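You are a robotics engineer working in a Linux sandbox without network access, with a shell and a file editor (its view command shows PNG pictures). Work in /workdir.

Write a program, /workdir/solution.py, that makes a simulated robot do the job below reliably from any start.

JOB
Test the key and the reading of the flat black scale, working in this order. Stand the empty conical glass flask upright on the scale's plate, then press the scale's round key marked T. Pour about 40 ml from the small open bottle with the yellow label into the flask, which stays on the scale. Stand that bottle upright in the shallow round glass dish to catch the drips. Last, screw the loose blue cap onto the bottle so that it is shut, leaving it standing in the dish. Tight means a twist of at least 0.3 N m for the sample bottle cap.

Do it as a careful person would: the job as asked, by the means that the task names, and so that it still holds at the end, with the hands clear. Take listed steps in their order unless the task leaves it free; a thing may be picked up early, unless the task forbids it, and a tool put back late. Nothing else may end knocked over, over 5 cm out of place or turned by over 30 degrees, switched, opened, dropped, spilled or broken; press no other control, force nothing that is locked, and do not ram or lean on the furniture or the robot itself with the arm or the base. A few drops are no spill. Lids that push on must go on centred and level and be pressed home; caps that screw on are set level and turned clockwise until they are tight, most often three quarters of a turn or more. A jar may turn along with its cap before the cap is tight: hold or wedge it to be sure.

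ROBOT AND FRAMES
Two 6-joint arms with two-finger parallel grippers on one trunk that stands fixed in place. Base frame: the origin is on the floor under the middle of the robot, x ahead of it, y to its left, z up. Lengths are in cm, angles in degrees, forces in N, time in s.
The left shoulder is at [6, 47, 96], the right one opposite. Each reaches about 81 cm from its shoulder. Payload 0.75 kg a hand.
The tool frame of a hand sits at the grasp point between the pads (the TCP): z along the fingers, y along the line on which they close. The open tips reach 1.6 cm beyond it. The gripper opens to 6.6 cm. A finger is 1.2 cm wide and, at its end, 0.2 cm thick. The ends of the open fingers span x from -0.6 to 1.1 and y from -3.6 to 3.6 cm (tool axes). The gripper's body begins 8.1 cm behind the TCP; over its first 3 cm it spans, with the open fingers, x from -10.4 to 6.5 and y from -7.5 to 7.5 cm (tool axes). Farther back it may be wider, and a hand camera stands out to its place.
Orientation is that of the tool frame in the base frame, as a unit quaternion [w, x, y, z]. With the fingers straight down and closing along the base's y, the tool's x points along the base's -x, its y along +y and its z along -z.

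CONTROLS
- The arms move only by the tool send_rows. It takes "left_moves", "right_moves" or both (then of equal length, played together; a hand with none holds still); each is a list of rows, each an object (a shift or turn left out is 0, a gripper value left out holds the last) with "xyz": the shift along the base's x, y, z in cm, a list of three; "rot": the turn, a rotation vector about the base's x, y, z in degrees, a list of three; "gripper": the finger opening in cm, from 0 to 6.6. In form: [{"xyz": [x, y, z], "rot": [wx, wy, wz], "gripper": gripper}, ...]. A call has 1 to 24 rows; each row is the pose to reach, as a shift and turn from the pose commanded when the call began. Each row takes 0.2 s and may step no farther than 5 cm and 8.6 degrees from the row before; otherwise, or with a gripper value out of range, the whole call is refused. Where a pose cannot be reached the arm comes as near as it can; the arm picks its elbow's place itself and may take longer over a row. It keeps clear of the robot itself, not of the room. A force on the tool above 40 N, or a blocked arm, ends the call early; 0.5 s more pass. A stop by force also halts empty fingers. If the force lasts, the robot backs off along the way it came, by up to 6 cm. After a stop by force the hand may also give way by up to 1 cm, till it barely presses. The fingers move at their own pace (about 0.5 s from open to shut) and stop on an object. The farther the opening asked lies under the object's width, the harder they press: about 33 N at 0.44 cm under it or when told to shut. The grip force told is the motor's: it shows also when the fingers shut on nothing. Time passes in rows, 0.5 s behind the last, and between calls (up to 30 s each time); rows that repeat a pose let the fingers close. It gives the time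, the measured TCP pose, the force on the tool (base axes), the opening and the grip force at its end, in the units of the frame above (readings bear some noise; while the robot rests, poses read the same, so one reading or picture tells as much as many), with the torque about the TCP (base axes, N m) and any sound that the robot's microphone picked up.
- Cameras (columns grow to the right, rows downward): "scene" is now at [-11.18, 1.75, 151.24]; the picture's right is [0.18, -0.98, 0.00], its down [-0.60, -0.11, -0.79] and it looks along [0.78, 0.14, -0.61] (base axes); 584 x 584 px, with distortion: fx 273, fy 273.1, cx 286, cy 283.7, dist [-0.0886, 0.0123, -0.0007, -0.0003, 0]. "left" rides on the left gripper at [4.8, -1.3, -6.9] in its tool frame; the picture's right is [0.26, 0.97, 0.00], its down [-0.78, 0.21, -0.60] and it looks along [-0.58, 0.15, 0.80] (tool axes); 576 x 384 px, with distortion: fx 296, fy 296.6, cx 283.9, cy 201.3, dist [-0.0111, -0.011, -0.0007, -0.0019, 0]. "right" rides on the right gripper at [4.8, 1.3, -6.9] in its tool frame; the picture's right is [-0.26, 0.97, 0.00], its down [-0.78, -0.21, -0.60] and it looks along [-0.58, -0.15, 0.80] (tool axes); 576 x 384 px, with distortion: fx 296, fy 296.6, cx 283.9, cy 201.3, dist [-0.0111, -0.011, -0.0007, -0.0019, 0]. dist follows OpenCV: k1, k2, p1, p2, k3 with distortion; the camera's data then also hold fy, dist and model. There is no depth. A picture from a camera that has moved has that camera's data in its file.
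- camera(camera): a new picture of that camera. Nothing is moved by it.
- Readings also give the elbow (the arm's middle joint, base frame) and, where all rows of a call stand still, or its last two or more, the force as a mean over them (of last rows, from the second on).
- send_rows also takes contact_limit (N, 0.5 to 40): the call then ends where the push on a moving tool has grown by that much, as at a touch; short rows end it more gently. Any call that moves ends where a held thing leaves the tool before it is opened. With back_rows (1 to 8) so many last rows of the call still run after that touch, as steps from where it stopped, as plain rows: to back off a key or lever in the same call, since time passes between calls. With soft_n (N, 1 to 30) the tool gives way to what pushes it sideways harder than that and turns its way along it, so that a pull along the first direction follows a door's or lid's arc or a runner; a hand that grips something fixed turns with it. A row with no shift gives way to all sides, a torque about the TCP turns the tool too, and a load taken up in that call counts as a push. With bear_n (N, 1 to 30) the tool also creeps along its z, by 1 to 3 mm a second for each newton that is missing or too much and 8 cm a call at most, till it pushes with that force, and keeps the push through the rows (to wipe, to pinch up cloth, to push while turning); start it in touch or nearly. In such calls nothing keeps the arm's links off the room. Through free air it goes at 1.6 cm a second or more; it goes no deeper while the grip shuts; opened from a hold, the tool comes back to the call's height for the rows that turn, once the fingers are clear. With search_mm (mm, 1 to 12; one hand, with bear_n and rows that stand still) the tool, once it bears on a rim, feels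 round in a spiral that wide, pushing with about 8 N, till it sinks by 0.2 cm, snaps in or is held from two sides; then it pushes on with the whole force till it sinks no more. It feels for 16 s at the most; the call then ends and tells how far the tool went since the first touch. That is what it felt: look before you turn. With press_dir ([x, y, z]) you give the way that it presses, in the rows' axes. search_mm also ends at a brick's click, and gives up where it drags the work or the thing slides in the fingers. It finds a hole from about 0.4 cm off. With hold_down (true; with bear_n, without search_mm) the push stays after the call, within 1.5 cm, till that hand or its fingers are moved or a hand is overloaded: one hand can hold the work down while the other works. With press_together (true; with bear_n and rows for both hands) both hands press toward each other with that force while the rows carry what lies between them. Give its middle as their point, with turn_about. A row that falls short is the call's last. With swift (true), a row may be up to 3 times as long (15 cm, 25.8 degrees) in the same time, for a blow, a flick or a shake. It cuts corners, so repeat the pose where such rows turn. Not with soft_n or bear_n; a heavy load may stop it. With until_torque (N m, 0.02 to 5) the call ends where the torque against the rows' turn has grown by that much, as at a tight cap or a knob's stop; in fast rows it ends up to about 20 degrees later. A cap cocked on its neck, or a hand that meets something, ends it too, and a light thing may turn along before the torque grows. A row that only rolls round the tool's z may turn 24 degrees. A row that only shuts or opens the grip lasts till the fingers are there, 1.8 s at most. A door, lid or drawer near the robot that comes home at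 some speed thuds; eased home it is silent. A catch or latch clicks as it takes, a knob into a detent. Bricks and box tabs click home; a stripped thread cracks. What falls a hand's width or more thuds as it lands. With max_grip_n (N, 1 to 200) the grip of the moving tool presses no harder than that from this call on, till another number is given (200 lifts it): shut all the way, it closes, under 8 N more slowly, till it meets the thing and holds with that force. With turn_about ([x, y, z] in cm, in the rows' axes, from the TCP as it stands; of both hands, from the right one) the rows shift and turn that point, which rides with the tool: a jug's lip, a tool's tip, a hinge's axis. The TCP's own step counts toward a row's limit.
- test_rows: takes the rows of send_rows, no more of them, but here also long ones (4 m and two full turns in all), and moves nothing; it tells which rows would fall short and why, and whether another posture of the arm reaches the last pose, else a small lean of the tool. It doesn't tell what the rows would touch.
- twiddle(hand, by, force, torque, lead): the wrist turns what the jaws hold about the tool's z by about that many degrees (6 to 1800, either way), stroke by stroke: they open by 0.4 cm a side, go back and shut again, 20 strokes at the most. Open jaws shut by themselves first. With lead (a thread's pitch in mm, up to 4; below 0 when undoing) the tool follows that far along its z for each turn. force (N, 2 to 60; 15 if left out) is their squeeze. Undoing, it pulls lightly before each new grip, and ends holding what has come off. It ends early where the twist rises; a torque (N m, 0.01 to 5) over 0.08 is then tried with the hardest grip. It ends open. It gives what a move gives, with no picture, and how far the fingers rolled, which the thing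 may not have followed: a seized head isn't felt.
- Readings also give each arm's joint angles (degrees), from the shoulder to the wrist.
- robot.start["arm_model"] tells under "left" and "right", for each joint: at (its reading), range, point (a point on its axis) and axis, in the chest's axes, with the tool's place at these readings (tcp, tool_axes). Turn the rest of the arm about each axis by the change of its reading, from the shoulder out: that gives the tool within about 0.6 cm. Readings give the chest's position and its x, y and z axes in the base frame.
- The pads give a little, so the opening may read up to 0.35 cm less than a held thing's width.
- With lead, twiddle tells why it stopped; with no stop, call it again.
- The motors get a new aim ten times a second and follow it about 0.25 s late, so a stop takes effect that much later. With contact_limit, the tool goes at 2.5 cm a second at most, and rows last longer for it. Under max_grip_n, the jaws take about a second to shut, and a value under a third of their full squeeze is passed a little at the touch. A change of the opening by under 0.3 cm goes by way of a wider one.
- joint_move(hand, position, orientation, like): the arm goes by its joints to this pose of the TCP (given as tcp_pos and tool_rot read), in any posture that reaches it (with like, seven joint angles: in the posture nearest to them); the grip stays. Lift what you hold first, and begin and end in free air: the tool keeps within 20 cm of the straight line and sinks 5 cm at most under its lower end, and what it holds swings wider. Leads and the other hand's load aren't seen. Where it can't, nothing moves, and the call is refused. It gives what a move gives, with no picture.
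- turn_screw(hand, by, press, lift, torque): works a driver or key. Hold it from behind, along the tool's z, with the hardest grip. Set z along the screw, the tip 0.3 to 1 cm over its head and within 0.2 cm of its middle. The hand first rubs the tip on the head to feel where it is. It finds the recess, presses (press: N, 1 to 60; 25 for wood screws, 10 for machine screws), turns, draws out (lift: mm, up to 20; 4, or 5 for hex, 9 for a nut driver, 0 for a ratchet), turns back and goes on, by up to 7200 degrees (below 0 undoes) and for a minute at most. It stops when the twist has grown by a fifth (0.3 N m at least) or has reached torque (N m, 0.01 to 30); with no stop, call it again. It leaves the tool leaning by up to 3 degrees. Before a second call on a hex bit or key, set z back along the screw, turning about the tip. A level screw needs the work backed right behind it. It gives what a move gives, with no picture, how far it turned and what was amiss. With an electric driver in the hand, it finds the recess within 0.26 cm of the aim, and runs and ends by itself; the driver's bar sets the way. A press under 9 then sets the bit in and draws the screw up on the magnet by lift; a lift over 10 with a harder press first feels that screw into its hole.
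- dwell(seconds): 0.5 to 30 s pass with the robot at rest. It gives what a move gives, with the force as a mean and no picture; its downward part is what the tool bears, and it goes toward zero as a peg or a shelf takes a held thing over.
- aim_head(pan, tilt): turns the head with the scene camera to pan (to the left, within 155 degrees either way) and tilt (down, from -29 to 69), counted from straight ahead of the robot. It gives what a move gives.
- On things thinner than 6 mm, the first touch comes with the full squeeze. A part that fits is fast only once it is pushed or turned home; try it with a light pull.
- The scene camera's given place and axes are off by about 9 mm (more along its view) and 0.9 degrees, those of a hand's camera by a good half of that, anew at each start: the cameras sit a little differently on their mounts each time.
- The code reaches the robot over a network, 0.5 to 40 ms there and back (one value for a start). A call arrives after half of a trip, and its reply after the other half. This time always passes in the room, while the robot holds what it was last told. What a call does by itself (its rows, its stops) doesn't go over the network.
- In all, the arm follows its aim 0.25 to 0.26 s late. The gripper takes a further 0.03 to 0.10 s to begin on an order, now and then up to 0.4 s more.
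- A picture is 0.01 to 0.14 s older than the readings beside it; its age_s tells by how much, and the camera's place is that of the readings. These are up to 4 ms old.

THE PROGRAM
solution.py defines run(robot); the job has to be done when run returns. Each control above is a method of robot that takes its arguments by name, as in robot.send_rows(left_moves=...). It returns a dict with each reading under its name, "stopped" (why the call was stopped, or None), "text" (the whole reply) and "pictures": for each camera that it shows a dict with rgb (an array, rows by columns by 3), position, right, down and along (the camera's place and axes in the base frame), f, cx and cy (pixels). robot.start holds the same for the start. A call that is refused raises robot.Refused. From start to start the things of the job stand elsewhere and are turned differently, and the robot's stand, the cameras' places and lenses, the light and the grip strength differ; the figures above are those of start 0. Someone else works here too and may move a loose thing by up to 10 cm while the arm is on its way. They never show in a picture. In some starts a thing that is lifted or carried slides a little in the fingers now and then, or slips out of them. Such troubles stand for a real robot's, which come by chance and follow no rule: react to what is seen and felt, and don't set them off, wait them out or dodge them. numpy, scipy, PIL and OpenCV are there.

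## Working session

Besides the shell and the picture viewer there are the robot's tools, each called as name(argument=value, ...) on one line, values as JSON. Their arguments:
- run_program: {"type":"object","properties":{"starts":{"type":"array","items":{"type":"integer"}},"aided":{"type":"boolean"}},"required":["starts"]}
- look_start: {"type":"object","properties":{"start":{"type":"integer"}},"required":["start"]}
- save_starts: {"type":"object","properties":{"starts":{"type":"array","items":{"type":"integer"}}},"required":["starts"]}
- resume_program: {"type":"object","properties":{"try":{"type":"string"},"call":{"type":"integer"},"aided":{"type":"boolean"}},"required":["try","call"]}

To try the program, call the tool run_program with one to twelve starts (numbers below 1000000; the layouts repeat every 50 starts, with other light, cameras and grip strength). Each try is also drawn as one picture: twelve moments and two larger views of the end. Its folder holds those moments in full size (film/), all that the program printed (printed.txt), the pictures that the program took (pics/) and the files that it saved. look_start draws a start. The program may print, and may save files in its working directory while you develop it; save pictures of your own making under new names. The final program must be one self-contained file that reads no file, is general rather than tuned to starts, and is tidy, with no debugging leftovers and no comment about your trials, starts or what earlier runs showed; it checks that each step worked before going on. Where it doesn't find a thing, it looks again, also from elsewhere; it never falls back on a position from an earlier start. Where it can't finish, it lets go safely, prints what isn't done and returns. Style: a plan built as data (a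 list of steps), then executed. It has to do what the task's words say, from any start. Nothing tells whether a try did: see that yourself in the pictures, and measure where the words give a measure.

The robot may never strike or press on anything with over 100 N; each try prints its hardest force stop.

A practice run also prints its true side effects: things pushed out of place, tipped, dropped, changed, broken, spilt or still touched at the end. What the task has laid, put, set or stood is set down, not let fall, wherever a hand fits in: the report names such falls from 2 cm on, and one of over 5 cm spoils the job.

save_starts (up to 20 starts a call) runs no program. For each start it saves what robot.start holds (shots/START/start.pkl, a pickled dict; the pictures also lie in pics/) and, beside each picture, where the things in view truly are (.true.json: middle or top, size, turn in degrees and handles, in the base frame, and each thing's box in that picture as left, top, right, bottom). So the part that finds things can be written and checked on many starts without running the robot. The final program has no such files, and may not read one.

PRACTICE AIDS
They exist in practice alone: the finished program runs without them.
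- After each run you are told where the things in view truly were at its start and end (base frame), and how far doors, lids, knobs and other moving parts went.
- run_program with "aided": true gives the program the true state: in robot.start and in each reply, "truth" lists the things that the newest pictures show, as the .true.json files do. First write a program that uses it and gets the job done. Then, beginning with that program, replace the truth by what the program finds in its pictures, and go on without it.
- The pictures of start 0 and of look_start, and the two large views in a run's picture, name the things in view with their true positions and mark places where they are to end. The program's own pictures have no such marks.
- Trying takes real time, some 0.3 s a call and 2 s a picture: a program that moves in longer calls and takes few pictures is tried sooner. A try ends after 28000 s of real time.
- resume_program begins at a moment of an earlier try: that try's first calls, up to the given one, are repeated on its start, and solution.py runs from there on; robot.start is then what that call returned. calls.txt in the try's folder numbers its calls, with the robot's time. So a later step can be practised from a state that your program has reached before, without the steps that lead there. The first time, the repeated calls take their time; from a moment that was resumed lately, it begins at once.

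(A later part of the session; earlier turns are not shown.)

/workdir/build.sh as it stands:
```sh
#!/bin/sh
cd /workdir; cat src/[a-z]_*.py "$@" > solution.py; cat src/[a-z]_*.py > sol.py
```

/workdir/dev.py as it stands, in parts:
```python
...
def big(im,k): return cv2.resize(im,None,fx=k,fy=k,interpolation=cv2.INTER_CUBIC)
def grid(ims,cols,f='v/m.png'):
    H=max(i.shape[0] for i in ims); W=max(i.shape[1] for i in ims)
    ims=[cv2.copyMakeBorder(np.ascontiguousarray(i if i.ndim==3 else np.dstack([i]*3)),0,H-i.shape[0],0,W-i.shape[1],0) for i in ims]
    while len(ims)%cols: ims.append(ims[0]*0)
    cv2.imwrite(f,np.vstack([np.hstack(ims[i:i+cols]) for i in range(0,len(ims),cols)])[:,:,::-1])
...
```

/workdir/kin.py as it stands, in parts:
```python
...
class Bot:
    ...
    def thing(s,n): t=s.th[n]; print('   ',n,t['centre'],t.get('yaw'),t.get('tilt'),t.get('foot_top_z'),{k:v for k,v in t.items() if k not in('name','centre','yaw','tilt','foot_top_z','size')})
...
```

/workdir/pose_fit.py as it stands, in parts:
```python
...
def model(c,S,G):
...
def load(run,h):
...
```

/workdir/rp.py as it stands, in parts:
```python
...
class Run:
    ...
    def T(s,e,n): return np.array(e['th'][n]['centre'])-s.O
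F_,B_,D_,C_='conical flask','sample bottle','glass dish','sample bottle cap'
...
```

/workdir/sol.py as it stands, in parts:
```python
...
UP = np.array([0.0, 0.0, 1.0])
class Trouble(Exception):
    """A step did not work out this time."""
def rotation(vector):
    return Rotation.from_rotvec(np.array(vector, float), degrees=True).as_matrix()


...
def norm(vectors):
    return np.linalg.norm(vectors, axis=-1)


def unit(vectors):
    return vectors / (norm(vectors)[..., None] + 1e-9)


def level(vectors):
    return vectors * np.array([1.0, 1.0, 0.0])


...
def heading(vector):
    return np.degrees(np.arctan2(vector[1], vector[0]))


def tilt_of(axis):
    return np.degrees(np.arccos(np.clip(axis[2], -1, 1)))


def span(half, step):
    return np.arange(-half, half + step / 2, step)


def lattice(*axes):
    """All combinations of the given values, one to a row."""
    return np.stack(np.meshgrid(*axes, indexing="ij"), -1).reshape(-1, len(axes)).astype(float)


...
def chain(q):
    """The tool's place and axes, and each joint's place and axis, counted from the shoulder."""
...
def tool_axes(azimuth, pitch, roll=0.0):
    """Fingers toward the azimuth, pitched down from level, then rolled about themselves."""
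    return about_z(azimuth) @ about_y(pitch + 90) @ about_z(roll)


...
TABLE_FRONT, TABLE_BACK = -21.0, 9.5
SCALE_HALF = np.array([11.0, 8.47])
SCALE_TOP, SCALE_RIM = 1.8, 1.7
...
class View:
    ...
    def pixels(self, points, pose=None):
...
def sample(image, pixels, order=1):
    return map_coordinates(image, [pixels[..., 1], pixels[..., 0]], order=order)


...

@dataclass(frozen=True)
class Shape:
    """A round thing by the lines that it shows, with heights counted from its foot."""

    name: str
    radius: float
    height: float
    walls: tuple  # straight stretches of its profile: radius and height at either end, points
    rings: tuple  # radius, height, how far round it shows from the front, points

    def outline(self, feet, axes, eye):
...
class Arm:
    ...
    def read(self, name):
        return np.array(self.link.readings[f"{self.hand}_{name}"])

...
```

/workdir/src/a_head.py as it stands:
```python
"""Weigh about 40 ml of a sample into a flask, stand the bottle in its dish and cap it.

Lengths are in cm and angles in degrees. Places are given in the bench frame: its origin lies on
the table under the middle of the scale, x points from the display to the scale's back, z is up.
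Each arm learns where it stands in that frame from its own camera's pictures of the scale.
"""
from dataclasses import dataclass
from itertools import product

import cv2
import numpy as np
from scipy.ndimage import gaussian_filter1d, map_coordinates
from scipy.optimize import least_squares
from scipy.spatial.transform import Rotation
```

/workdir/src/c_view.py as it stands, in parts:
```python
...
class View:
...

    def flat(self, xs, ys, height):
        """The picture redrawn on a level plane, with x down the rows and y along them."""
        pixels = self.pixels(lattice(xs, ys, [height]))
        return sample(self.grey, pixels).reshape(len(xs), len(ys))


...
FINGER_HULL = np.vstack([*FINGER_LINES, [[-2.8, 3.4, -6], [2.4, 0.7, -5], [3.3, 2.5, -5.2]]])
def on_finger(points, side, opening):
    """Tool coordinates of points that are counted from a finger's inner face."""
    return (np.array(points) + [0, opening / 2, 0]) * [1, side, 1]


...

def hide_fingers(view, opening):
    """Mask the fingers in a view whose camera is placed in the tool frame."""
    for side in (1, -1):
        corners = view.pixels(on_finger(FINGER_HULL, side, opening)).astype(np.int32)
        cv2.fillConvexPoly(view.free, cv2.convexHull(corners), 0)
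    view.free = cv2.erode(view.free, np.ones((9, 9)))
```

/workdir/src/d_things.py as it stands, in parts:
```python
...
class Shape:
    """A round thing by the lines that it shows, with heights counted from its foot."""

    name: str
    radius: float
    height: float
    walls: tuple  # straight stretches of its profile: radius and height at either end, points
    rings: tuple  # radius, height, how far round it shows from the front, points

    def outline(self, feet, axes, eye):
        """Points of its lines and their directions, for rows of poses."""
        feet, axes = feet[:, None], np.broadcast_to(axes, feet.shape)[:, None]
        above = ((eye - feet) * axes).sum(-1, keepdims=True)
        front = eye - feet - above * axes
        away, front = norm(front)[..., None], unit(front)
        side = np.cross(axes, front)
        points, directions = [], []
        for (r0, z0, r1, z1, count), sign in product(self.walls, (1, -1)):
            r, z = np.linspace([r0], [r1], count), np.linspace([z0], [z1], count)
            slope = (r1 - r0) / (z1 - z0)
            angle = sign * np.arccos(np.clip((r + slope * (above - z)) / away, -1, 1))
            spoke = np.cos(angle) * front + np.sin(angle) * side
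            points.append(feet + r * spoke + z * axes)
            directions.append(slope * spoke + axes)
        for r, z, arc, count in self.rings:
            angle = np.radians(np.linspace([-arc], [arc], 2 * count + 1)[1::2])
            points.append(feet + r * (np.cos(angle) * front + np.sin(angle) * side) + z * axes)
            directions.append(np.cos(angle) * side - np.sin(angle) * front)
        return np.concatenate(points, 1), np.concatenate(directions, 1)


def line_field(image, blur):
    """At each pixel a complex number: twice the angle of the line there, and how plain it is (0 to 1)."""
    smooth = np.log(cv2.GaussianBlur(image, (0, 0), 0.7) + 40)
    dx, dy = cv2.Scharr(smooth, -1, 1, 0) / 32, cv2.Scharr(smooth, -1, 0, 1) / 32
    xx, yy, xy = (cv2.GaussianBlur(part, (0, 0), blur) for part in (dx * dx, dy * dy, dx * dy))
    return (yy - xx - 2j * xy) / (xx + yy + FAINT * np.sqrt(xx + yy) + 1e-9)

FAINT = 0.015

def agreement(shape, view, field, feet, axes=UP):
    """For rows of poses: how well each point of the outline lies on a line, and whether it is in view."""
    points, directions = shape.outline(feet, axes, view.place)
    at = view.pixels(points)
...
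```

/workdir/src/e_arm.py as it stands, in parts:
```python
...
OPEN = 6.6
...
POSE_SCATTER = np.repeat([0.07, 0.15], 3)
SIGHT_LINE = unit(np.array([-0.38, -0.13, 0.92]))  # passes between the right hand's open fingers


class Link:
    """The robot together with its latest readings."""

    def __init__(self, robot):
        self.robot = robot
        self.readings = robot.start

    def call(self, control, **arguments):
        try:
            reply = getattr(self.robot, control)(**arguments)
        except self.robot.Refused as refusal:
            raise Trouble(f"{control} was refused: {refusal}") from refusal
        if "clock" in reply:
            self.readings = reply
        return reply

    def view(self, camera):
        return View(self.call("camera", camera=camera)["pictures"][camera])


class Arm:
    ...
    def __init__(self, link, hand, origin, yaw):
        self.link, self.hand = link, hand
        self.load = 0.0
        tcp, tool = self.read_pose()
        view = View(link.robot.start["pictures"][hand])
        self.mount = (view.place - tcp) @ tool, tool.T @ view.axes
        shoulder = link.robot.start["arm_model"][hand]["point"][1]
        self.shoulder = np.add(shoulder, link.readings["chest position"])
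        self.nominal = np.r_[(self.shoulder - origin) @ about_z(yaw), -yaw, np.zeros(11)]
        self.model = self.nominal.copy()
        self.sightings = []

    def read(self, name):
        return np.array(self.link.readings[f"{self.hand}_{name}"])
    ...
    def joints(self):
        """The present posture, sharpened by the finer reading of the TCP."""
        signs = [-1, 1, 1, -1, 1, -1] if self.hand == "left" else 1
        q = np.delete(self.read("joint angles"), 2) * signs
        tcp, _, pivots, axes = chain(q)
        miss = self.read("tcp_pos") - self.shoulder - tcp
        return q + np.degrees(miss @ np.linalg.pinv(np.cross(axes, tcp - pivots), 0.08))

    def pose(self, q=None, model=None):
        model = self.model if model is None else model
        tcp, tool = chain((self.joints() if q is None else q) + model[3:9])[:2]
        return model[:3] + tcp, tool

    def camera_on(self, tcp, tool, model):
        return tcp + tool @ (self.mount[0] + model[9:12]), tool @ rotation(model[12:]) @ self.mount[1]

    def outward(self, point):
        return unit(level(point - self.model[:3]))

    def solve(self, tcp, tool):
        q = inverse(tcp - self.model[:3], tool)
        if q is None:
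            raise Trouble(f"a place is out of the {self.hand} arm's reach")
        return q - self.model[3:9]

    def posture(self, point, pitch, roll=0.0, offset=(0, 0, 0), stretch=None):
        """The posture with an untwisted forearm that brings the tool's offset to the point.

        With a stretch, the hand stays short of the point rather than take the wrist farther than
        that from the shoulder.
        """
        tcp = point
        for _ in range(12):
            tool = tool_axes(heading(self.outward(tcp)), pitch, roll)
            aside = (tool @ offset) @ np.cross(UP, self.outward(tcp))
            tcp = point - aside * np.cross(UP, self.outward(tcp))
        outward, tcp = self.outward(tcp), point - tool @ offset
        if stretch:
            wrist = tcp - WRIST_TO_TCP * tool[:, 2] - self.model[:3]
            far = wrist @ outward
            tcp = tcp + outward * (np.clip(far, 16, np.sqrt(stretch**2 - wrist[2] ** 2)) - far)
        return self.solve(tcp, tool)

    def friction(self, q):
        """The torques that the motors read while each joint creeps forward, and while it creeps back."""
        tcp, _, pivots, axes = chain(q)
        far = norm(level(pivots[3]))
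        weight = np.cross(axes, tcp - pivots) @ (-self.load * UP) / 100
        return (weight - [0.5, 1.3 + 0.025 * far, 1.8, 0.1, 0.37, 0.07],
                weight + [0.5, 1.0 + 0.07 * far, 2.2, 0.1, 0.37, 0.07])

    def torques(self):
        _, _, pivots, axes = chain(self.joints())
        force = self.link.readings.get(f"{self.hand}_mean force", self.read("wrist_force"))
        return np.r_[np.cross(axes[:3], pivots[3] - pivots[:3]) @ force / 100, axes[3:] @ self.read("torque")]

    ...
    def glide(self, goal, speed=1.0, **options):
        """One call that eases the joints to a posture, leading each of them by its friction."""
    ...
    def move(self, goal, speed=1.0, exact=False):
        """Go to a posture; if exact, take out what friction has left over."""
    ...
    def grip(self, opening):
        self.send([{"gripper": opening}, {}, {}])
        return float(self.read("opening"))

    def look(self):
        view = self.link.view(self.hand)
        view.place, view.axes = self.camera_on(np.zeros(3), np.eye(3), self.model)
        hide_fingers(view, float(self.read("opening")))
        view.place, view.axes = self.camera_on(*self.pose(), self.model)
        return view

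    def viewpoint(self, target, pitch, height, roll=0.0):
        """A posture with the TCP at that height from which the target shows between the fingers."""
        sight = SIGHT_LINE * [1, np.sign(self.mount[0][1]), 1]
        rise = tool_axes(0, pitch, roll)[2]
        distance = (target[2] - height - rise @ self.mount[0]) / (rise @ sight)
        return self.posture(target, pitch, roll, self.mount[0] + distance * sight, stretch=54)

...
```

View /workdir/v/m.png

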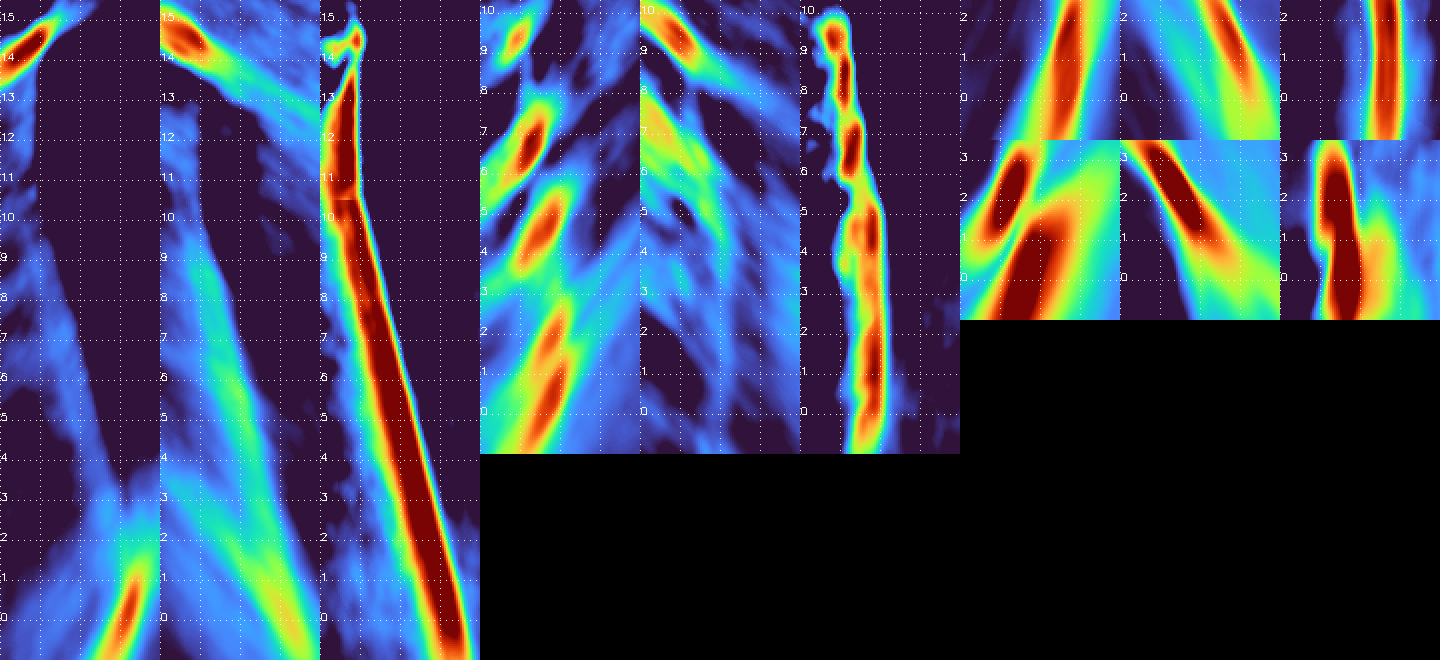

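```bash
cd /workdir; python3 - <<'E'
s=open('src/d_things.py').read()
s=s[:s.index('def line_field')]
s=s.replace("""front, points

""","""front, points
    blue: bool = False

""",1)
s+='''FLASK = Shape("flask", 4.2, 14.5, walls=((4.05, 0.9, 1.8, 9.9, 14), (1.65, 11, 1.65, 13.2, 5)),
              rings=((1.8, 14.4, 180, 24), (4.2, 0.1, 100, 20)))
BOTTLE = Shape("bottle", 2.8, 9.35, walls=((2.8, 0.6, 2.8, 4.8, 9), (2.1, 7.7, 2.1, 8.9, 4)),
               rings=((1.95, 9.35, 180, 24), (2.28, 6.8, 100, 16), (2.72, 0.2, 90, 14)))
DISH = Shape("dish", 3.8, 1.5, walls=(), rings=((3.7, 1.45, 180, 48), (3.7, 0.1, 70, 10)))
CAP = Shape("cap", 2.6, 2.5, walls=((2.58, 0.2, 2.58, 1.9, 5),),
            rings=((-2.45, 2.4, 80, 20), (2.6, 0.0, 80, 20)), blue=True)


def line_field(view, blue, blur):
    """At each pixel a complex number: twice the angle of the line there, and how plain it is (to 1)."""
    rgb = np.log(cv2.GaussianBlur(view.rgb, (0, 0), 0.7) + 40)
    image = rgb[..., 2] - rgb[..., :2].mean(2) if blue else rgb.mean(2)
    dx, dy = cv2.Scharr(image, -1, 1, 0) / 32, cv2.Scharr(image, -1, 0, 1) / 32
    xx, yy, xy = (cv2.GaussianBlur(part, (0, 0), blur) for part in (dx * dx, dy * dy, dx * dy))
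    return (yy - xx - 2j * xy) / (xx + yy + (0.06 if blue else 0.015) * np.sqrt(xx + yy) + 1e-9)


class Finder:
    """Scores poses of a shape by how well its outline lies on the lines in some views."""

    def __init__(self, shape, views, blur=0.8):
        self.shape, self.views = shape, views
        self.fields = [line_field(view, shape.blue, blur) for view in views]

    def scores(self, feet, axes=UP, order=1):
        total, count = 0.0, 12.0
        for view, field in zip(self.views, self.fields):
            points, directions = self.shape.outline(feet, axes, view.place)
            at = view.pixels(points)
            along = unit(view.pixels(points + 0.02 * directions) - at) @ [1, -1j]
            shown = sample(view.free, at, 0)
            total = total + ((sample(field, at, order) * along**2).real * shown).sum(1)
            count = count + shown.sum(1)
        return total / np.sqrt(count * (12 + len(self.views) * shown.shape[1]))


def locate(shape, views, places):
    """The foot of the upright shape that fits best at or near one of the places, and its score."""
    rough = Finder(shape, views, 1.6).scores(places, order=0)
    near = lattice(span(0.2, 0.2), span(0.2, 0.2), [0])
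    feet = (places[np.argsort(-rough)[:40], None] + near).reshape(-1, 3)
    finder = Finder(shape, views)
    feet = feet[finder.scores(feet).argmax()] + lattice(span(0.2, 0.04), span(0.2, 0.04), [0])
    scores = finder.scores(feet)
    return feet[scores.argmax()], scores.max()
'''
open('src/d_things.py','w').write(s)
E
./build.sh; cat > t15.py <<'E'
from rp import *
V=pickle.load(open('v/views.pkl','rb')); ims=[]
for v in V: v.rgb=v.rgb.astype(np.float32)
for N,S,ys in((F_,sol.FLASK,(8,44)),(B_,sol.BOTTLE,(-44,-8)),(D_,sol.DISH,(-44,-8)),(C_,sol.CAP,(-18,8))):
    P=sol.lattice(np.arange(-21,9,.5),np.arange(*ys,.5),[0]); R=[]; t=time.process_time()
    for v in V:
        if v.name[-2]!=('l' if N==F_ else 'r') or v.name[-1] not in '0123': continue
        f=sol.level(v.T[N]); vis=sol.sample(v.free,v.pixels(S.outline(f[None],sol.UP,v.place)[0]),0).mean(); near=sol.norm(P-f)<2.5
        a,sa=sol.locate(S,[v],P[near]); b,sb=sol.locate(S,[v],P[~near]); u=sol.unit(sol.level(f-v.place))
        R.append((vis,sa,sb,(a-f)@u,np.cross(u,a-f)[2],sol.norm(f-v.place)))
    R=np.array(R); print(N,len(R),(time.process_time()-t)/len(R)); G=R[R[:,0]>.7]
    print(' true',np.sort(G[:,1]),'\n false',np.sort(R[:,2])[-14:],'\n along',G[:,3],'\n side',G[:,4],'\n',G[:,3:].mean(0),G[:,3:].std(0),'beaten',(G[:,1]<G[:,2]).sum())
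E
python3 t15.py
```

```text
conical flask 40 0.167392667625
 true [0.51 0.52 0.53 0.53 0.53 0.54 0.54 0.55 0.56 0.57 0.59 0.59 0.59 0.6  0.61 0.61 0.61 0.61 0.63 0.63] 
 false [0.23 0.24 0.24 0.25 0.26 0.26 0.26 0.27 0.29 0.29 0.3  0.31 0.36 0.36] 
 along [ 0.13  0.17  0.2   0.13  0.14  0.08  0.19  0.21  0.17  0.22  0.01  0.1   0.16  0.09 -0.28  0.51  0.12  0.16  0.03 -0.  ] 
 side [-0.03 -0.01  0.02  0.05 -0.07 -0.06  0.07 -0.03  0.07  0.06  0.04  0.03  0.12  0.12 -0.01  0.05  0.    0.06  0.07  0.04] 
 [ 0.13  0.03 35.38] [0.14 0.05 3.52] beaten 0
sample bottle 40 0.15849560745
 true [0.38 0.38 0.39 0.39 0.4  0.41 0.42 0.43 0.44 0.44 0.44 0.44 0.44 0.45 0.45 0.46 0.46 0.47 0.49 0.49 0.51 0.51 0.51 0.52 0.52 0.52 0.61] 
 false [0.31 0.31 0.32 0.32 0.32 0.32 0.32 0.33 0.34 0.34 0.34 0.35 0.37 0.39] 
 along [ 0.14 -0.13  0.14  0.11  0.18  0.28  0.47  0.23 -0.07  0.4   0.22  0.93  0.94  0.08  0.06  0.18  0.12 -0.05  0.04  0.25  0.11 -0.   -0.11 -0.13  0.2   0.13 -0.55] 
 side [-0.02  0.09  0.15  0.08 -0.11  0.04  0.13 -0.18 -0.07 -0.03 -0.05 -0.33 -0.17 -0.16  0.01  0.01  0.09 -0.04  0.09 -0.06 -0.09  0.   -0.1  -0.04  0.03  0.16  0.2 ] 
 [ 0.15 -0.01 39.36] [0.29 0.12 4.68] beaten 0
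glass dish 40 0.13112872907499998
 true [0.4  0.4  0.41 0.41 0.44 0.45 0.46 0.47 0.48 0.5  0.51 0.51 0.51 0.51 0.51 0.52 0.52 0.52 0.53 0.53 0.54 0.54 0.54 0.56 0.56 0.56 0.57 0.57] 
 false [0.25 0.25 0.25 0.26 0.26 0.26 0.27 0.27 0.28 0.28 0.29 0.3  0.3  0.37] 
 along [ 0.16 -0.05  0.22  0.05  0.13  0.19  0.24  0.15  0.32  0.24  0.23  0.49  0.49  0.3   0.2   0.2   0.45  0.23  0.3   0.38  0.27 -0.2  -0.48  0.11  0.35  0.53  0.36  0.34] 
 side [ 0.07  0.16  0.17 -0.13  0.07 -0.1  -0.02 -0.03 -0.03 -0.1   0.09 -0.48 -0.27  0.09 -0.06  0.04 -0.11  0.05 -0.02  0.05 -0.03  0.04 -0.14 -0.04 -0.2  -0.01  0.01  0.12] 
 [ 0.22 -0.03 33.43] [0.21 0.13 3.33] beaten 0
sample bottle cap 40 0.09338645257499997
 true [0.46 0.48 0.49 0.53 0.55 0.55 0.55 0.55 0.56 0.56 0.56 0.56 0.57 0.57 0.57 0.57 0.58] 
 false [0.15 0.15 0.15 0.15 0.16 0.16 0.16 0.17 0.17 0.18 0.19 0.2  0.23 0.24] 
 along [-0.03 -0.07 -0.12 -0.09 -0.07 -0.12 -0.09 -0.05 -0.01 -0.2  -0.02 -0.04 -0.1  -0.13 -0.11  0.03  0.02] 
 side [-0.11  0.04 -0.03 -0.01 -0.05  0.03  0.   -0.03  0.08 -0.09  0.03  0.02 -0.11  0.01 -0.04 -0.08 -0.05] 
 [-0.07 -0.02 31.78] [0.06 0.05 2.2 ] beaten 0
```

```bash
cd /workdir; python3 - <<'E'
from rp import *
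ims=[]; F=[]
for n in('011_start0','011_start4','012_start4'):
    L=pickle.load(open(f'runs/{n}/log.pkl','rb')); last=None
    for e in L:
        r=e['r'] if isinstance(e,dict) else e[2]
        p=r.get('pictures',{}).get('left') if (e.get('name')=='camera') else None
        if p is None: continue
        g=p['rgb'].astype(int); m=((g[...,1]-(g[...,0]+g[...,2])/2>8)&(g[...,1]>120)&(g[...,1]>g[...,0]+4)).astype(np.uint8)
        cs=[c for c in cv2.findContours(m,cv2.RETR_EXTERNAL,1)[0] if 500<cv2.contourArea(c)<9000]
        for c in cs:
            q=cv2.approxPolyDP(cv2.convexHull(c),5,True)[:,0].astype(np.float32)
            if len(q)!=4: continue
            if np.linalg.norm(q[0]-q[1])<np.linalg.norm(q[1]-q[2]): q=np.roll(q,1,0)
            im=cv2.warpPerspective(p['rgb'],cv2.getPerspectiveTransform(q,np.float32([[0,0],[200,0],[200,80],[0,80]])),(200,80),flags=cv2.INTER_CUBIC)
            if last is None or abs(im.astype(int)-last).mean()>6: ims.append(im)
            last=im
print(len(ims)); grid(ims[:40],8)
E
```

```text
42
```

View /workdir/v/m.png

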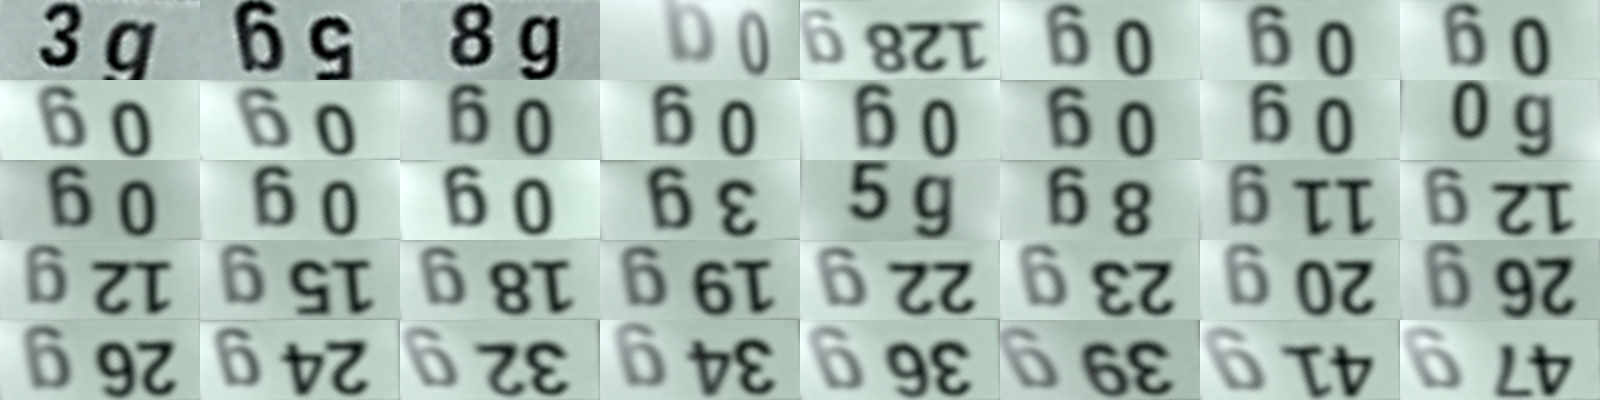

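```bash
cd /workdir; sed -n 1,200p e10.py | head -60; sed -n 1,60p e9.py; tail -30 runs/017_start4/printed.txt; ls runs/017_start4 runs/020_start0; tail -5 runs/017_start4/calls.txt
```

```text
def main(b):
    h='right'
    def rep(t):
        b.shot('right'); r=b.r; c=b.th[C_]; o=b.th[B_]; d=b.th[D_]
        print(t,b.pose(h)[0][2],b.q(h)[5],'F',r[h+'_wrist_force'][2],'M',r[h+'_torque'][2],'|',c['centre'][2],c['yaw'],'bot',o['yaw'],o['tilt'],'rel',(c['yaw']-o['yaw'])%360,'d',d['yaw'])
    p,R=b.cmd[h]; b.line(h,p+[.1,.1,.5],R@rz(-110)); b.line(h,p+[.1,.1,.5],R@rz(-220))
    b.grip(h,0,max_grip_n=200); rep('grip')
    for n in [18]*14:
        p,R=b.cmd[h]; b.rows(h,[(p,R)]*4+[(p,R@rz(a)) for a in range(2,17,2)],bear_n=n,hold_down=True); rep(n)
def main(b):
    h='right'
    def rep(t):
        b.shot('right'); r=b.r; c=b.th[C_]; o=b.th[B_]; d=b.th[D_]
        print(t,r['clock'],len(b.log),b.pose(h)[0],'q6',b.q(h)[5],'F',r[h+'_wrist_force'],'M',r[h+'_torque'],r[h+'_opening'],'| cap',c['centre'],c['yaw'],c['tilt'],'bot',o['centre'],o['yaw'],o['tilt'],'dish',d['centre'],d['yaw'])
    p,R=b.cmd[h]; b.line(h,p+[.3,.3,0]); rep('shift')
    for i in range(8):
        b.line(h,b.cmd[h][0]+[0,0,-.5]); rep('down')
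    r=b.call('twiddle',hand=h,by=500,force=22,torque=.4,lead=4); print(r['text'][-400:]); rep('tw')
grip 99.85 -71.9 F 3.5 M 0.03 | 99.2 148.0 bot -109.0 0 rel 257.0 d 11.0
18 99.71 -56.7 F 19.7 M 0.12 | 99.1 133.0 bot -109.0 0 rel 242.0 d 11.0
18 99.69 -40.7 F 26.4 M 0.15 | 99.1 116.0 bot -110.0 0 rel 226.0 d 10.0
18 99.66 -24.9 F 25.0 M 0.11 | 99.1 100.0 bot -110.0 0 rel 210.0 d 10.0
18 99.62 -8.7 F 24.0 M 0.12 | 99.1 84.0 bot -111.0 0 rel 195.0 d 10.0
18 99.58 7.0 F 24.5 M 0.12 | 99.1 68.0 bot -111.0 0 rel 179.0 d 10.0
18 99.54 22.7 F 22.8 M 0.12 | 99.1 52.0 bot -112.0 0 rel 164.0 d 10.0
18 99.49 38.7 F 25.7 M 0.18 | 99.0 36.0 bot -112.0 0 rel 148.0 d 10.0
18 99.42 55.2 F 29.0 M 0.14 | 99.0 20.0 bot -112.0 0 rel 132.0 d 9.0
18 99.37 71.0 F 29.1 M 0.09 | 99.0 4.0 bot -113.0 0 rel 117.0 d 9.0
18 99.34 87.1 F 20.5 M 0.12 | 99.0 -12.0 bot -113.0 0 rel 101.0 d 9.0
18 99.28 103.0 F 30.5 M 0.11 | 99.0 -28.0 bot -114.0 0 rel 86.0 d 9.0
18 99.25 119.1 F 18.0 M 0.09 | 99.0 -45.0 bot -114.0 0 rel 69.0 d 9.0
18 99.23 134.8 F 25.5 M 0.19 | 98.9 -60.0 bot -115.0 0 rel 55.0 d 9.0
18 99.18 150.7 F 24.7 M 0.27 | 98.9 -76.0 bot -126.0 0 rel 50.0 d 8.0
runs/017_start4:
calls.txt
film
film.png
log.pkl
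pics
printed.txt
solution.py

runs/020_start0:
calls.txt
film
film.png
log.pkl
pics
printed.txt
solution.py
start.pkl
273 328.2 s camera
274 331.1 s send_rows
275 331.1 s camera
276 334.1 s send_rows
277 334.1 s camera
```

```bash
cd /workdir; python3 - <<'E'
s=open('src/d_things.py').read()
s=s.replace('''    name: str
    radius: float
    height: float
''','''    name: str
    radius: float
    top_radius: float
    height: float
    weight: float
''')
s=s.replace('"flask", 4.2, 14.5,','"flask", 4.2, 2.0, 14.5, 1.2,').replace('"bottle", 2.8, 9.35,','"bottle", 2.8, 2.4, 9.35, 1.7,').replace('"dish", 3.8, 1.5,','"dish", 3.8, 3.8, 1.5, 0.3,').replace('"cap", 2.6, 2.5,','"cap", 2.6, 2.6, 2.5, 0.1,')
s=s.replace('''        return np.concatenate(points, 1), np.concatenate(directions, 1)
''','''        return np.concatenate(points, 1), np.concatenate(directions, 1)

    def hull(self, foot, axis):
        """Points on its surface."""
        side = unit(np.cross(axis, [0, 1, 0]))
        spokes = rotation(np.outer(np.arange(0, 360, 20), axis)) @ side
        sections = np.linspace([self.radius, 0], [self.top_radius, self.height], 4)
        return np.concatenate([foot + r * spokes + z * axis for r, z in sections])

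    def gaps(self, foot, points):
        """How far the points are from it when it stands upright."""
        heights = points[:, 2] - foot[2]
        radii = np.interp(heights, [0, 0.7 * self.height], [self.radius, self.top_radius])
        return np.maximum(norm(level(points - foot)) - radii, heights - self.height)
''')
open('src/d_things.py','w').write(s)

s=open('src/c_view.py').read()
s=s[:s.index('def hide_fingers')].rstrip()+'\n'
s=s.replace('''    def flat(self''','''    def hide(self, points):
        """Mask what lies behind the body that the points span."""
        corners = cv2.convexHull(self.pixels(points).clip(-2000, 2000).astype(np.int32))
        cv2.fillConvexPoly(self.free, corners, 0)
        cv2.polylines(self.free, [corners], True, 0, 9)

    def flat(self''')
open('src/c_view.py','w').write(s)

s=open('src/e_arm.py').read()
s=s.replace('''

class Link:''','''HAND_BODY = np.concatenate([
    lattice([-3, 0, 3], span(7.5, 1.5), [-8.1, -11]),  # rail
    lattice([4.7, 6.5], span(3, 1.5), [-8.1, -9.5]),  # camera
    lattice([-10.3, -8.3, -6.3], [-2, 0, 2], [-9.6, -12]),  # box opposite the camera
    lattice([-3, 0, 3], [-3, 0, 3], [-14, -17, -20, -23]),  # motor and wrist
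])


class Link:''',1)
s=s.replace("        self.load = 0.0\n","        self.held = None  # a shape, with its foot and axis in the tool frame\n")
s=s.replace("(-self.load * UP) / 100","UP * (-self.held[0].weight / 100 if self.held else 0)")
s=s.replace("def posture(self, point, pitch, roll=0.0, offset=(0, 0, 0), stretch=None):","def posture(self, point, pitch, roll=0.0, offset=(0, 0, 0), yaw=0.0, stretch=None):")
s=s.replace("tool = tool_axes(heading(self.outward(tcp)), pitch, roll)","tool = tool_axes(heading(self.outward(tcp)) + yaw, pitch, roll)")
a=s.index("    def look(self):"); b=s.index("    def viewpoint")
s=s[:a]+'''    def fingers(self):
        return [on_finger(FINGER_HULL, side, float(self.read("opening"))) for side in (1, -1)]

    def load(self):
        return [self.held[0].hull(*self.held[1:])] if self.held else []

    def body(self, q=None):
        """Points on the hand and on what it holds."""
        tcp, tool = self.pose(q)
        fingers = [np.linspace(corners[0], corners, 5).reshape(-1, 3) for corners in self.fingers()]
        return tcp + np.concatenate([HAND_BODY, *fingers, *self.load()]) @ tool.T

    def look(self, at_load=False):
        view = self.link.view(self.hand)
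        tcp, tool = self.pose()
        view.place, view.axes = self.camera_on(tcp, tool, self.model)
        for part in self.fingers() + ([] if at_load else self.load()):
            view.hide(tcp + part @ tool.T)
        return view

'''+s[b:]
s=s.replace('''        sight = SIGHT_LINE * [1, np.sign(self.mount[0][1]), 1]
''','''        sight = (SIDE_SIGHT if self.held else SIGHT_LINE) * [1, np.sign(self.mount[0][1]), 1]
''')
s=s.replace('''open fingers
''','''open fingers
SIDE_SIGHT = unit(np.array([-0.3, 0.35, 0.88]))  # passes beside what the right hand holds
''',1)
open('src/e_arm.py','w').write(s)
E
python3 - <<'E'
import sys; sys.path.insert(0,'/workdir')
from rp import *
ims=[]
for n,sel in(('011_start4',None),('013_start4',None),('011_start0',None)):
    L=pickle.load(open(f'runs/{n}/log.pkl','rb')); P=[(i,e) for i,e in enumerate(L) if e.get('name')=='camera' and 'right' in e['r']['pictures']]
    print(n,[(i,e.get('tag')) for i,e in P][:50])
    for i,e in P[::max(1,len(P)//7)]:
        im=big(e['r']['pictures']['right']['rgb'],.6); cv2.putText(im,f"{n} {i}",(5,15),0,.5,(255,0,0),1); ims.append(im)
grid(ims[:20],5)
E
```

```text
011_start4 [(34, 'key high'), (36, 'key'), (50, 'bottle high'), (53, 'bottle high'), (56, 'bottle pre'), (61, 'bottle at'), (63, 'bottle held'), (65, 'bottle held'), (70, ''), (115, ''), (152, ''), (171, ''), (176, 'over dish'), (181, 'over dish'), (184, ''), (190, ''), (193, ''), (195, '')]
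013_start4 [(1, ''), (4, 'cap high'), (7, 'cap high'), (11, 'cap pre'), (15, 'cap at'), (18, 'cap held'), (20, 'cap held'), (25, 'over')]
011_start0 [(34, 'key high'), (38, 'key'), (52, 'bottle high'), (55, 'bottle high'), (58, 'bottle pre'), (62, 'bottle at'), (64, 'bottle held'), (66, 'bottle held'), (71, ''), (111, ''), (148, ''), (167, ''), (172, 'over dish'), (177, 'over dish'), (183, ''), (189, ''), (192, ''), (194, '')]
```

View /workdir/v/m.png

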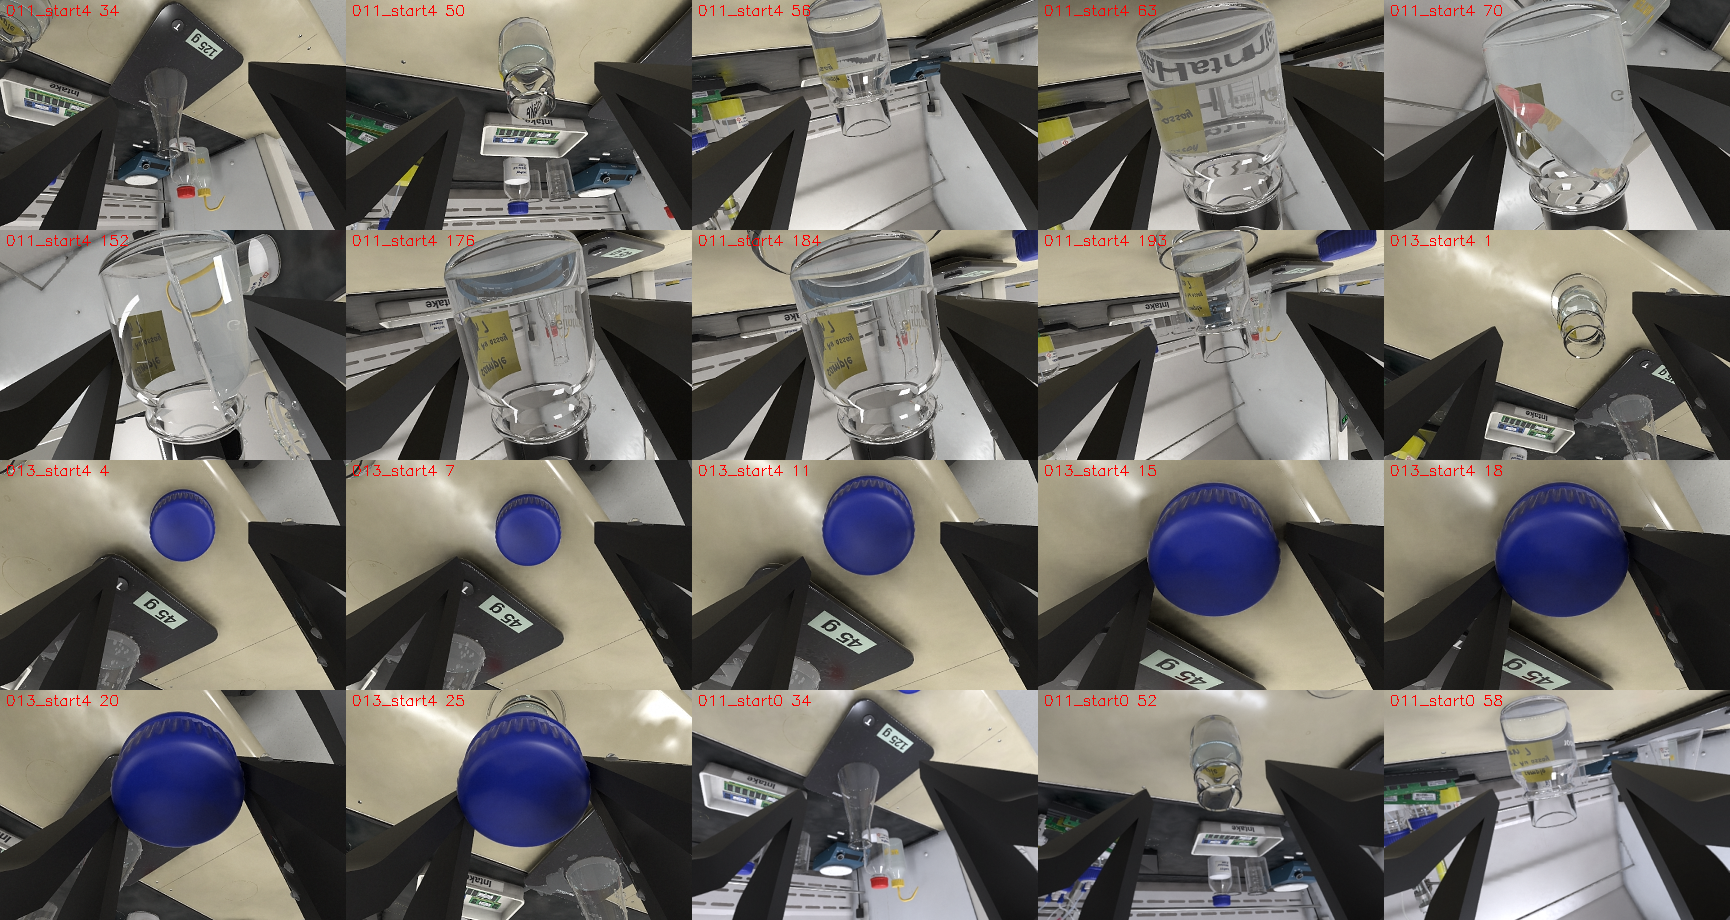

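```bash
cd /workdir; sed -i 's/SIDE_SIGHT = unit(np.array(\[-0.3, 0.35, 0.88\]))/SIDE_SIGHT = unit(np.array([-0.11, -0.55, 0.82]))/' src/e_arm.py
cat > src/f_skills.py <<'E'

# ---------------------------------------------------------------- handling

PAD = np.array([0.2, 0.0, 0.6])  # the middle between the pads, in the tool frame
TIP = np.array([0.3, 0.0, 1.6])
TRAVEL_HEIGHT = 22.0
HOOD_POST, HOOD_FLOOR = np.array([1.5, 41.0]), 14.0  # corner of the post, front of the things in the hood
DISH_FLOOR = 0.4
# Pitch and yaw of the hand, and the height at which it grips, in the order of preference.
GRASPS = {
    FLASK: list(product((38, 50), (0, -25), (12.0,))),
    BOTTLE: [(30, 0, 3.0), (35, 0, 3.2), (40, 0, 3.2)],
    CAP: list(product((90, 80, 70, 60), (0, 30, -30, 60, -60, 90, -90), (1.45,))),
}
WIDTHS = {FLASK: (2.6, 4.6), BOTTLE: (5.0, 5.9), CAP: (4.6, 5.4)}


def around(foot, reach):
    return foot + lattice(span(reach, 0.5), span(reach, 0.5), [0])


class Bench:
    """The two arms and the things on the table, with the skills that the steps share."""

    def __init__(self, robot):
        self.link = Link(robot)
        self.arms = {}
        self.feet = {}

    def room(self, points, but=()):
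        """The least distance from the points to the furniture and the things."""
        scale = np.maximum((abs(points[:, :2]) - SCALE_HALF).max(1), points[:, 2] - SCALE_TOP)
        hood = np.maximum(HOOD_FLOOR - points[:, 0], points[:, 2] - TRAVEL_HEIGHT)
        things = [shape.gaps(foot, points) for shape, foot in self.feet.items() if shape not in but]
        return np.min([scale, hood, (HOOD_POST - points[:, :2]).max(1), *things])

    def roomiest(self, arm, make, options, but=(), enough=2.0):
        """The first option whose postures leave enough room, or else the one that leaves the most."""
        rated = []
        for option in options:
            try:
                rated.append((min(enough, *(self.room(arm.body(q), but) for q in make(*option))), option))
            except Trouble:
                continue
            if rated[-1][0] == enough:
                break
        room, option = max(rated, key=lambda entry: entry[0], default=(0, None))
        note("room", arm.hand, option, room)
        if room < 0.3:
            raise Trouble(f"the {arm.hand} hand has no room or no reach there")
        return option

    def go(self, arm, goal, but=(), **options):
        """Move to a posture, over the top of the things if the straight way is too tight."""
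        start = arm.joints()
        rooms = [self.room(arm.body(q), but) for q in np.linspace(start, goal, 16)]
        if min(rooms) < min(2.5, rooms[0], rooms[-1]) - 0.3:
            note("detour", np.array(rooms))
            for q in (start, goal):
                arm.move(arm.raised(q, TRAVEL_HEIGHT))
        arm.move(goal, **options)

    def look_at(self, arm, shape, foot):
        """A picture of the place from close by."""
        target = foot + shape.height / 2 * UP
        height = foot[2] + shape.height + (9 if arm.held else 6)
        pitches = (60, 45) if arm.holds(BOTTLE) else (75, 60, 45)
        options = [(pitch, height + rise, roll) for rise in (0, 5, 10) for pitch in pitches for roll in (0, 30)]
        self.go(arm, arm.viewpoint(target, *self.roomiest(arm, lambda *o: [arm.viewpoint(target, *o)], options)))
        return arm.look()

    def sweep(self, arm):
        """Pictures of the arm's half of the table."""
        for y in (33, 24, 15):
            self.go(arm, arm.viewpoint(np.array([-7, y * arm.side, 0]), 60 if arm.held else 85, TRAVEL_HEIGHT))
            yield arm.look()

    def spot(self, arm, shape, views):
        """Where the thing seems to be in pictures from afar, or None."""
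        ys = np.arange(-10 if shape is CAP else 8, 45, 0.5) * arm.side
        foot, score = locate(shape, views, lattice(np.arange(TABLE_FRONT, TABLE_BACK, 0.5), ys, [0]))
        return foot if score > 0.2 else None

    def guesses(self, arm, shape):
        yield self.feet.get(shape)
        for view in self.sweep(arm):
            yield self.spot(arm, shape, [view])

    def find(self, arm, shape):
        """Look at a thing from close by; if it is not where it was, search for it. Gives the view."""
        for guess in self.guesses(arm, shape):
            for _ in range(0 if guess is None else 3):
                view = self.look_at(arm, shape, guess)
                foot, score = locate(shape, [view], around(guess, 12))
                if norm(foot - guess) < 2 and score > 0.33:
                    self.feet[shape] = foot
                    return view
                if norm(foot - guess) < 2 or score < 0.2:
                    break
                guess = foot
        raise Trouble(f"the {shape.name} is not to be seen")

    @staticmethod
    def approach(arm, foot, pitch, yaw, height):
        """Postures along the fingers' line, the last of which has them round the thing."""
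        return [arm.posture(foot + height * UP, pitch, 0, PAD + back * UP, yaw) for back in (8, 4, 0)]

    def take(self, arm, shape, grasps):
        """Find a standing thing and close the fingers on it."""
        arm.grip(OPEN)
        above = self.find(arm, shape)
        foot = self.feet[shape]
        grasp = self.roomiest(arm, lambda *o: self.approach(arm, foot, *o), grasps, [shape])
        self.go(arm, self.approach(arm, foot, *grasp)[0])
        seen, score = locate(shape, [arm.look()], around(foot, 3))
        if score < 0.2 or norm(seen - foot) > 1.2:
            raise Trouble(f"the {shape.name} is no longer where it was seen")
        arm.move(self.approach(arm, foot, *grasp)[-1], 0.6, exact=True)
        if not WIDTHS[shape][0] < arm.grip(0) < WIDTHS[shape][1]:
            raise Trouble(f"the fingers did not close on the {shape.name}")
        tcp, tool = arm.pose()
        arm.held = Load(shape, (foot - tcp) @ tool * [1, 0, 1], unit(tool[2] * [1, 0, 1]))

    def pick(self, arm, shape):
        if not arm.holds(shape):
            self.take(arm, shape, GRASPS[shape])
            arm.move(arm.shifted(3.5 * UP), 0.5)

    def set_down(self, arm, foot, yaw=0.0):
        """Lower the held thing till it stands."""
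        arm.move(arm.upright(foot + 1.6 * UP, yaw), 0.5, exact=True)
        for depth in (0.6, 1.2, 1.8):
            goal = arm.upright(foot - depth * UP, yaw)
            arm.move(goal, 0.4)
            note("down", depth, arm.pose()[0] - arm.pose(goal)[0], arm.torques())
            if arm.pose()[0][2] - arm.pose(goal)[0][2] > 0.4:
                return
        raise Trouble(f"the {arm.held.shape.name} met nothing to stand on")

    def release(self, arm):
        """Open the fingers and draw them back from what they held."""
        if arm.held:
            self.feet[arm.held.shape] = arm.load_pose()[0]
        arm.held = None
        arm.glide(arm.joints())
        arm.grip(OPEN)
        arm.move(arm.shifted(-8 * arm.pose()[1][:, 2]), 0.6)
E
python3 - <<'E'
s=open('src/e_arm.py').read()
s=s.replace('''class Link:''','''@dataclass
class Load:
    """A held thing, with its foot and axis in the tool frame."""

    shape: Shape
    foot: np.ndarray
    axis: np.ndarray


class Link:''',1)
s=s.replace("        self.held = None  # a shape, with its foot and axis in the tool frame\n","        self.side = 1 if hand == \"left\" else -1\n        self.held = None\n")
s=s.replace("self.held[0].weight","self.held.shape.weight").replace("self.held[0].hull(*self.held[1:])","self.held.shape.hull(self.held.foot, self.held.axis)")
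s=s.replace("        self.sightings = []\n","        self.sightings = []\n        self.home = self.joints()\n")
s=s.replace("[1, np.sign(self.mount[0][1]), 1]","[1, -self.side, 1]")
s=s.replace('''    def friction(self''','''    def shifted(self, shift, q=None):
        """The posture with the hand shifted within the arm's upright plane."""
        q = self.joints() if q is None else q
        plain = (q + self.model[3:9]) * [1, 1, 1, 0, 1, 1]
        tcp, tool, _, axes = chain(plain)
        goal = self.solve(self.model[:3] + tcp + shift - (shift @ axes[1]) * axes[1], tool)
        return np.r_[goal[:3], q[3], goal[4:]]

    def raised(self, q, height):
        """The posture lifted to that height, and drawn in as far as the arm's reach needs."""
        rise = max(0.0, height - self.pose(q)[0][2]) * UP
        wrist = chain(q)[2][3] + rise
        excess = max(0.0, norm(level(wrist)) - np.sqrt(56**2 - wrist[2] ** 2))
        return self.shifted(rise - excess * unit(level(wrist)), q)

    def upright(self, foot, yaw=0.0):
        """The posture in which the held thing stands upright at that place."""
        x, y, z = self.held.axis
        return self.posture(foot, np.degrees(np.arcsin(-z)), 0, self.held.foot, yaw) if False else \\
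            self.posture(foot, np.degrees(np.arctan2(-z, -x)), 0, self.held.foot, yaw)

    def holds(self, shape):
        return self.held is not None and self.held.shape is shape

    def load_pose(self, q=None):
        tcp, tool = self.pose(q)
        return tcp + tool @ self.held.foot, tool @ self.held.axis

    def friction(self''',1)
s=s.replace('''        x, y, z = self.held.axis
        return self.posture(foot, np.degrees(np.arcsin(-z)), 0, self.held.foot, yaw) if False else \\
            self.posture(''','''        x, _, z = self.held.axis
        return self.posture(''')
open('src/e_arm.py','w').write(s)
E
cat >> src/a_head.py <<'E'
def note(*a): pass
E
./build.sh; cat > t16.py <<'E'
# pour clearance study
from rp import *
r=Run('020_start0'); a=r.arm['right']; a.link.readings=dict(a.link.readings,right_opening=5.5); UP=sol.UP
for g,h in((30,3.0),(35,2.6),(26,3.2)):
  ax=np.array([-np.cos(np.radians(g)),0,-np.sin(np.radians(g))]); foot=sol.PAD-h*ax
  fing=[]
  for c in a.fingers():
    w=np.random.default_rng(0).dirichlet(np.ones(len(c))*.15,4000); fing.append(w@c)
  fing=np.concatenate(fing)
  prof=[(2.8,0),(2.8,3),(2.8,5.2),(2.3,6.3),(2.4,6.8),(2.1,7.2),(2.1,8),(2.1,8.7),(2.05,9.35)]; sp=sol.rotation(np.outer(np.arange(0,360,5),ax))@np.array([0,1,0]); bot=np.concatenate([foot+r*sp+z*ax for r,z in prof])
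  for pitch in(10,0,-10,-20):
    o=[]
    for t in(60,66,70,75,81):
      rolls=-np.arange(0,120,.1); T=[sol.tool_axes(0,pitch,x) for x in rolls[::3]]; T=min(T,key=lambda T:abs(sol.tilt_of(T@ax)-t)); A=T@ax; d=sol.unit(A*A[2]-UP); lip=T@foot+9.35*A+1.85*d
      m=lip+.3*sol.unit(sol.level(A))-1.0*UP
      def gap(P):
        P=P@T.T-m; rr=np.hypot(P[:,0],P[:,1]); zs=np.linspace(-14,0,141); R=np.interp(zs,[-14,-4,-.5,-.2,0],[4.2,1.75,1.75,2.05,2.0]); return np.hypot(np.maximum(rr[:,None]-R,0),P[:,2:]-zs).min()
      o.append('%d: f%.1f b%.1f'%(t,gap(fing),gap(bot)))
    print(g,pitch,*o,sep='  ')
E
python3 t16.py
```

```text
30  10  60: f0.3 b0.1  66: f0.9 b0.1  70: f1.2 b0.2  75: f1.6 b0.4  81: f1.8 b0.5
30  0  60: f0.0 b0.1  66: f0.0 b0.1  70: f0.2 b0.2  75: f0.6 b0.4  81: f1.2 b0.5
30  -10  60: f0.0 b0.1  66: f0.0 b0.1  70: f0.0 b0.2  75: f0.0 b0.4  81: f0.1 b0.5
30  -20  60: f0.0 b0.1  66: f0.0 b0.1  70: f0.0 b0.2  75: f0.0 b0.4  81: f0.0 b0.5
35  10  60: f0.0 b0.1  66: f0.5 b0.1  70: f0.9 b0.2  75: f1.3 b0.4  81: f1.6 b0.5
35  0  60: f0.0 b0.1  66: f0.0 b0.1  70: f0.0 b0.2  75: f0.2 b0.4  81: f0.8 b0.5
35  -10  60: f0.0 b0.1  66: f0.0 b0.1  70: f0.0 b0.2  75: f0.0 b0.4  81: f0.0 b0.5
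35  -20  60: f0.0 b0.1  66: f0.0 b0.1  70: f0.0 b0.2  75: f0.0 b0.4  81: f0.0 b0.5
26  10  60: f0.7 b0.1  66: f1.2 b0.1  70: f1.5 b0.2  75: f1.8 b0.4  81: f2.0 b0.5
26  0  60: f0.0 b0.1  66: f0.2 b0.1  70: f0.6 b0.2  75: f1.0 b0.4  81: f1.5 b0.5
26  -10  60: f0.0 b0.1  66: f0.0 b0.1  70: f0.0 b0.2  75: f0.0 b0.4  81: f0.5 b0.5
26  -20  60: f0.0 b0.1  66: f0.0 b0.1  70: f0.0 b0.2  75: f0.0 b0.4  81: f0.0 b0.5
```

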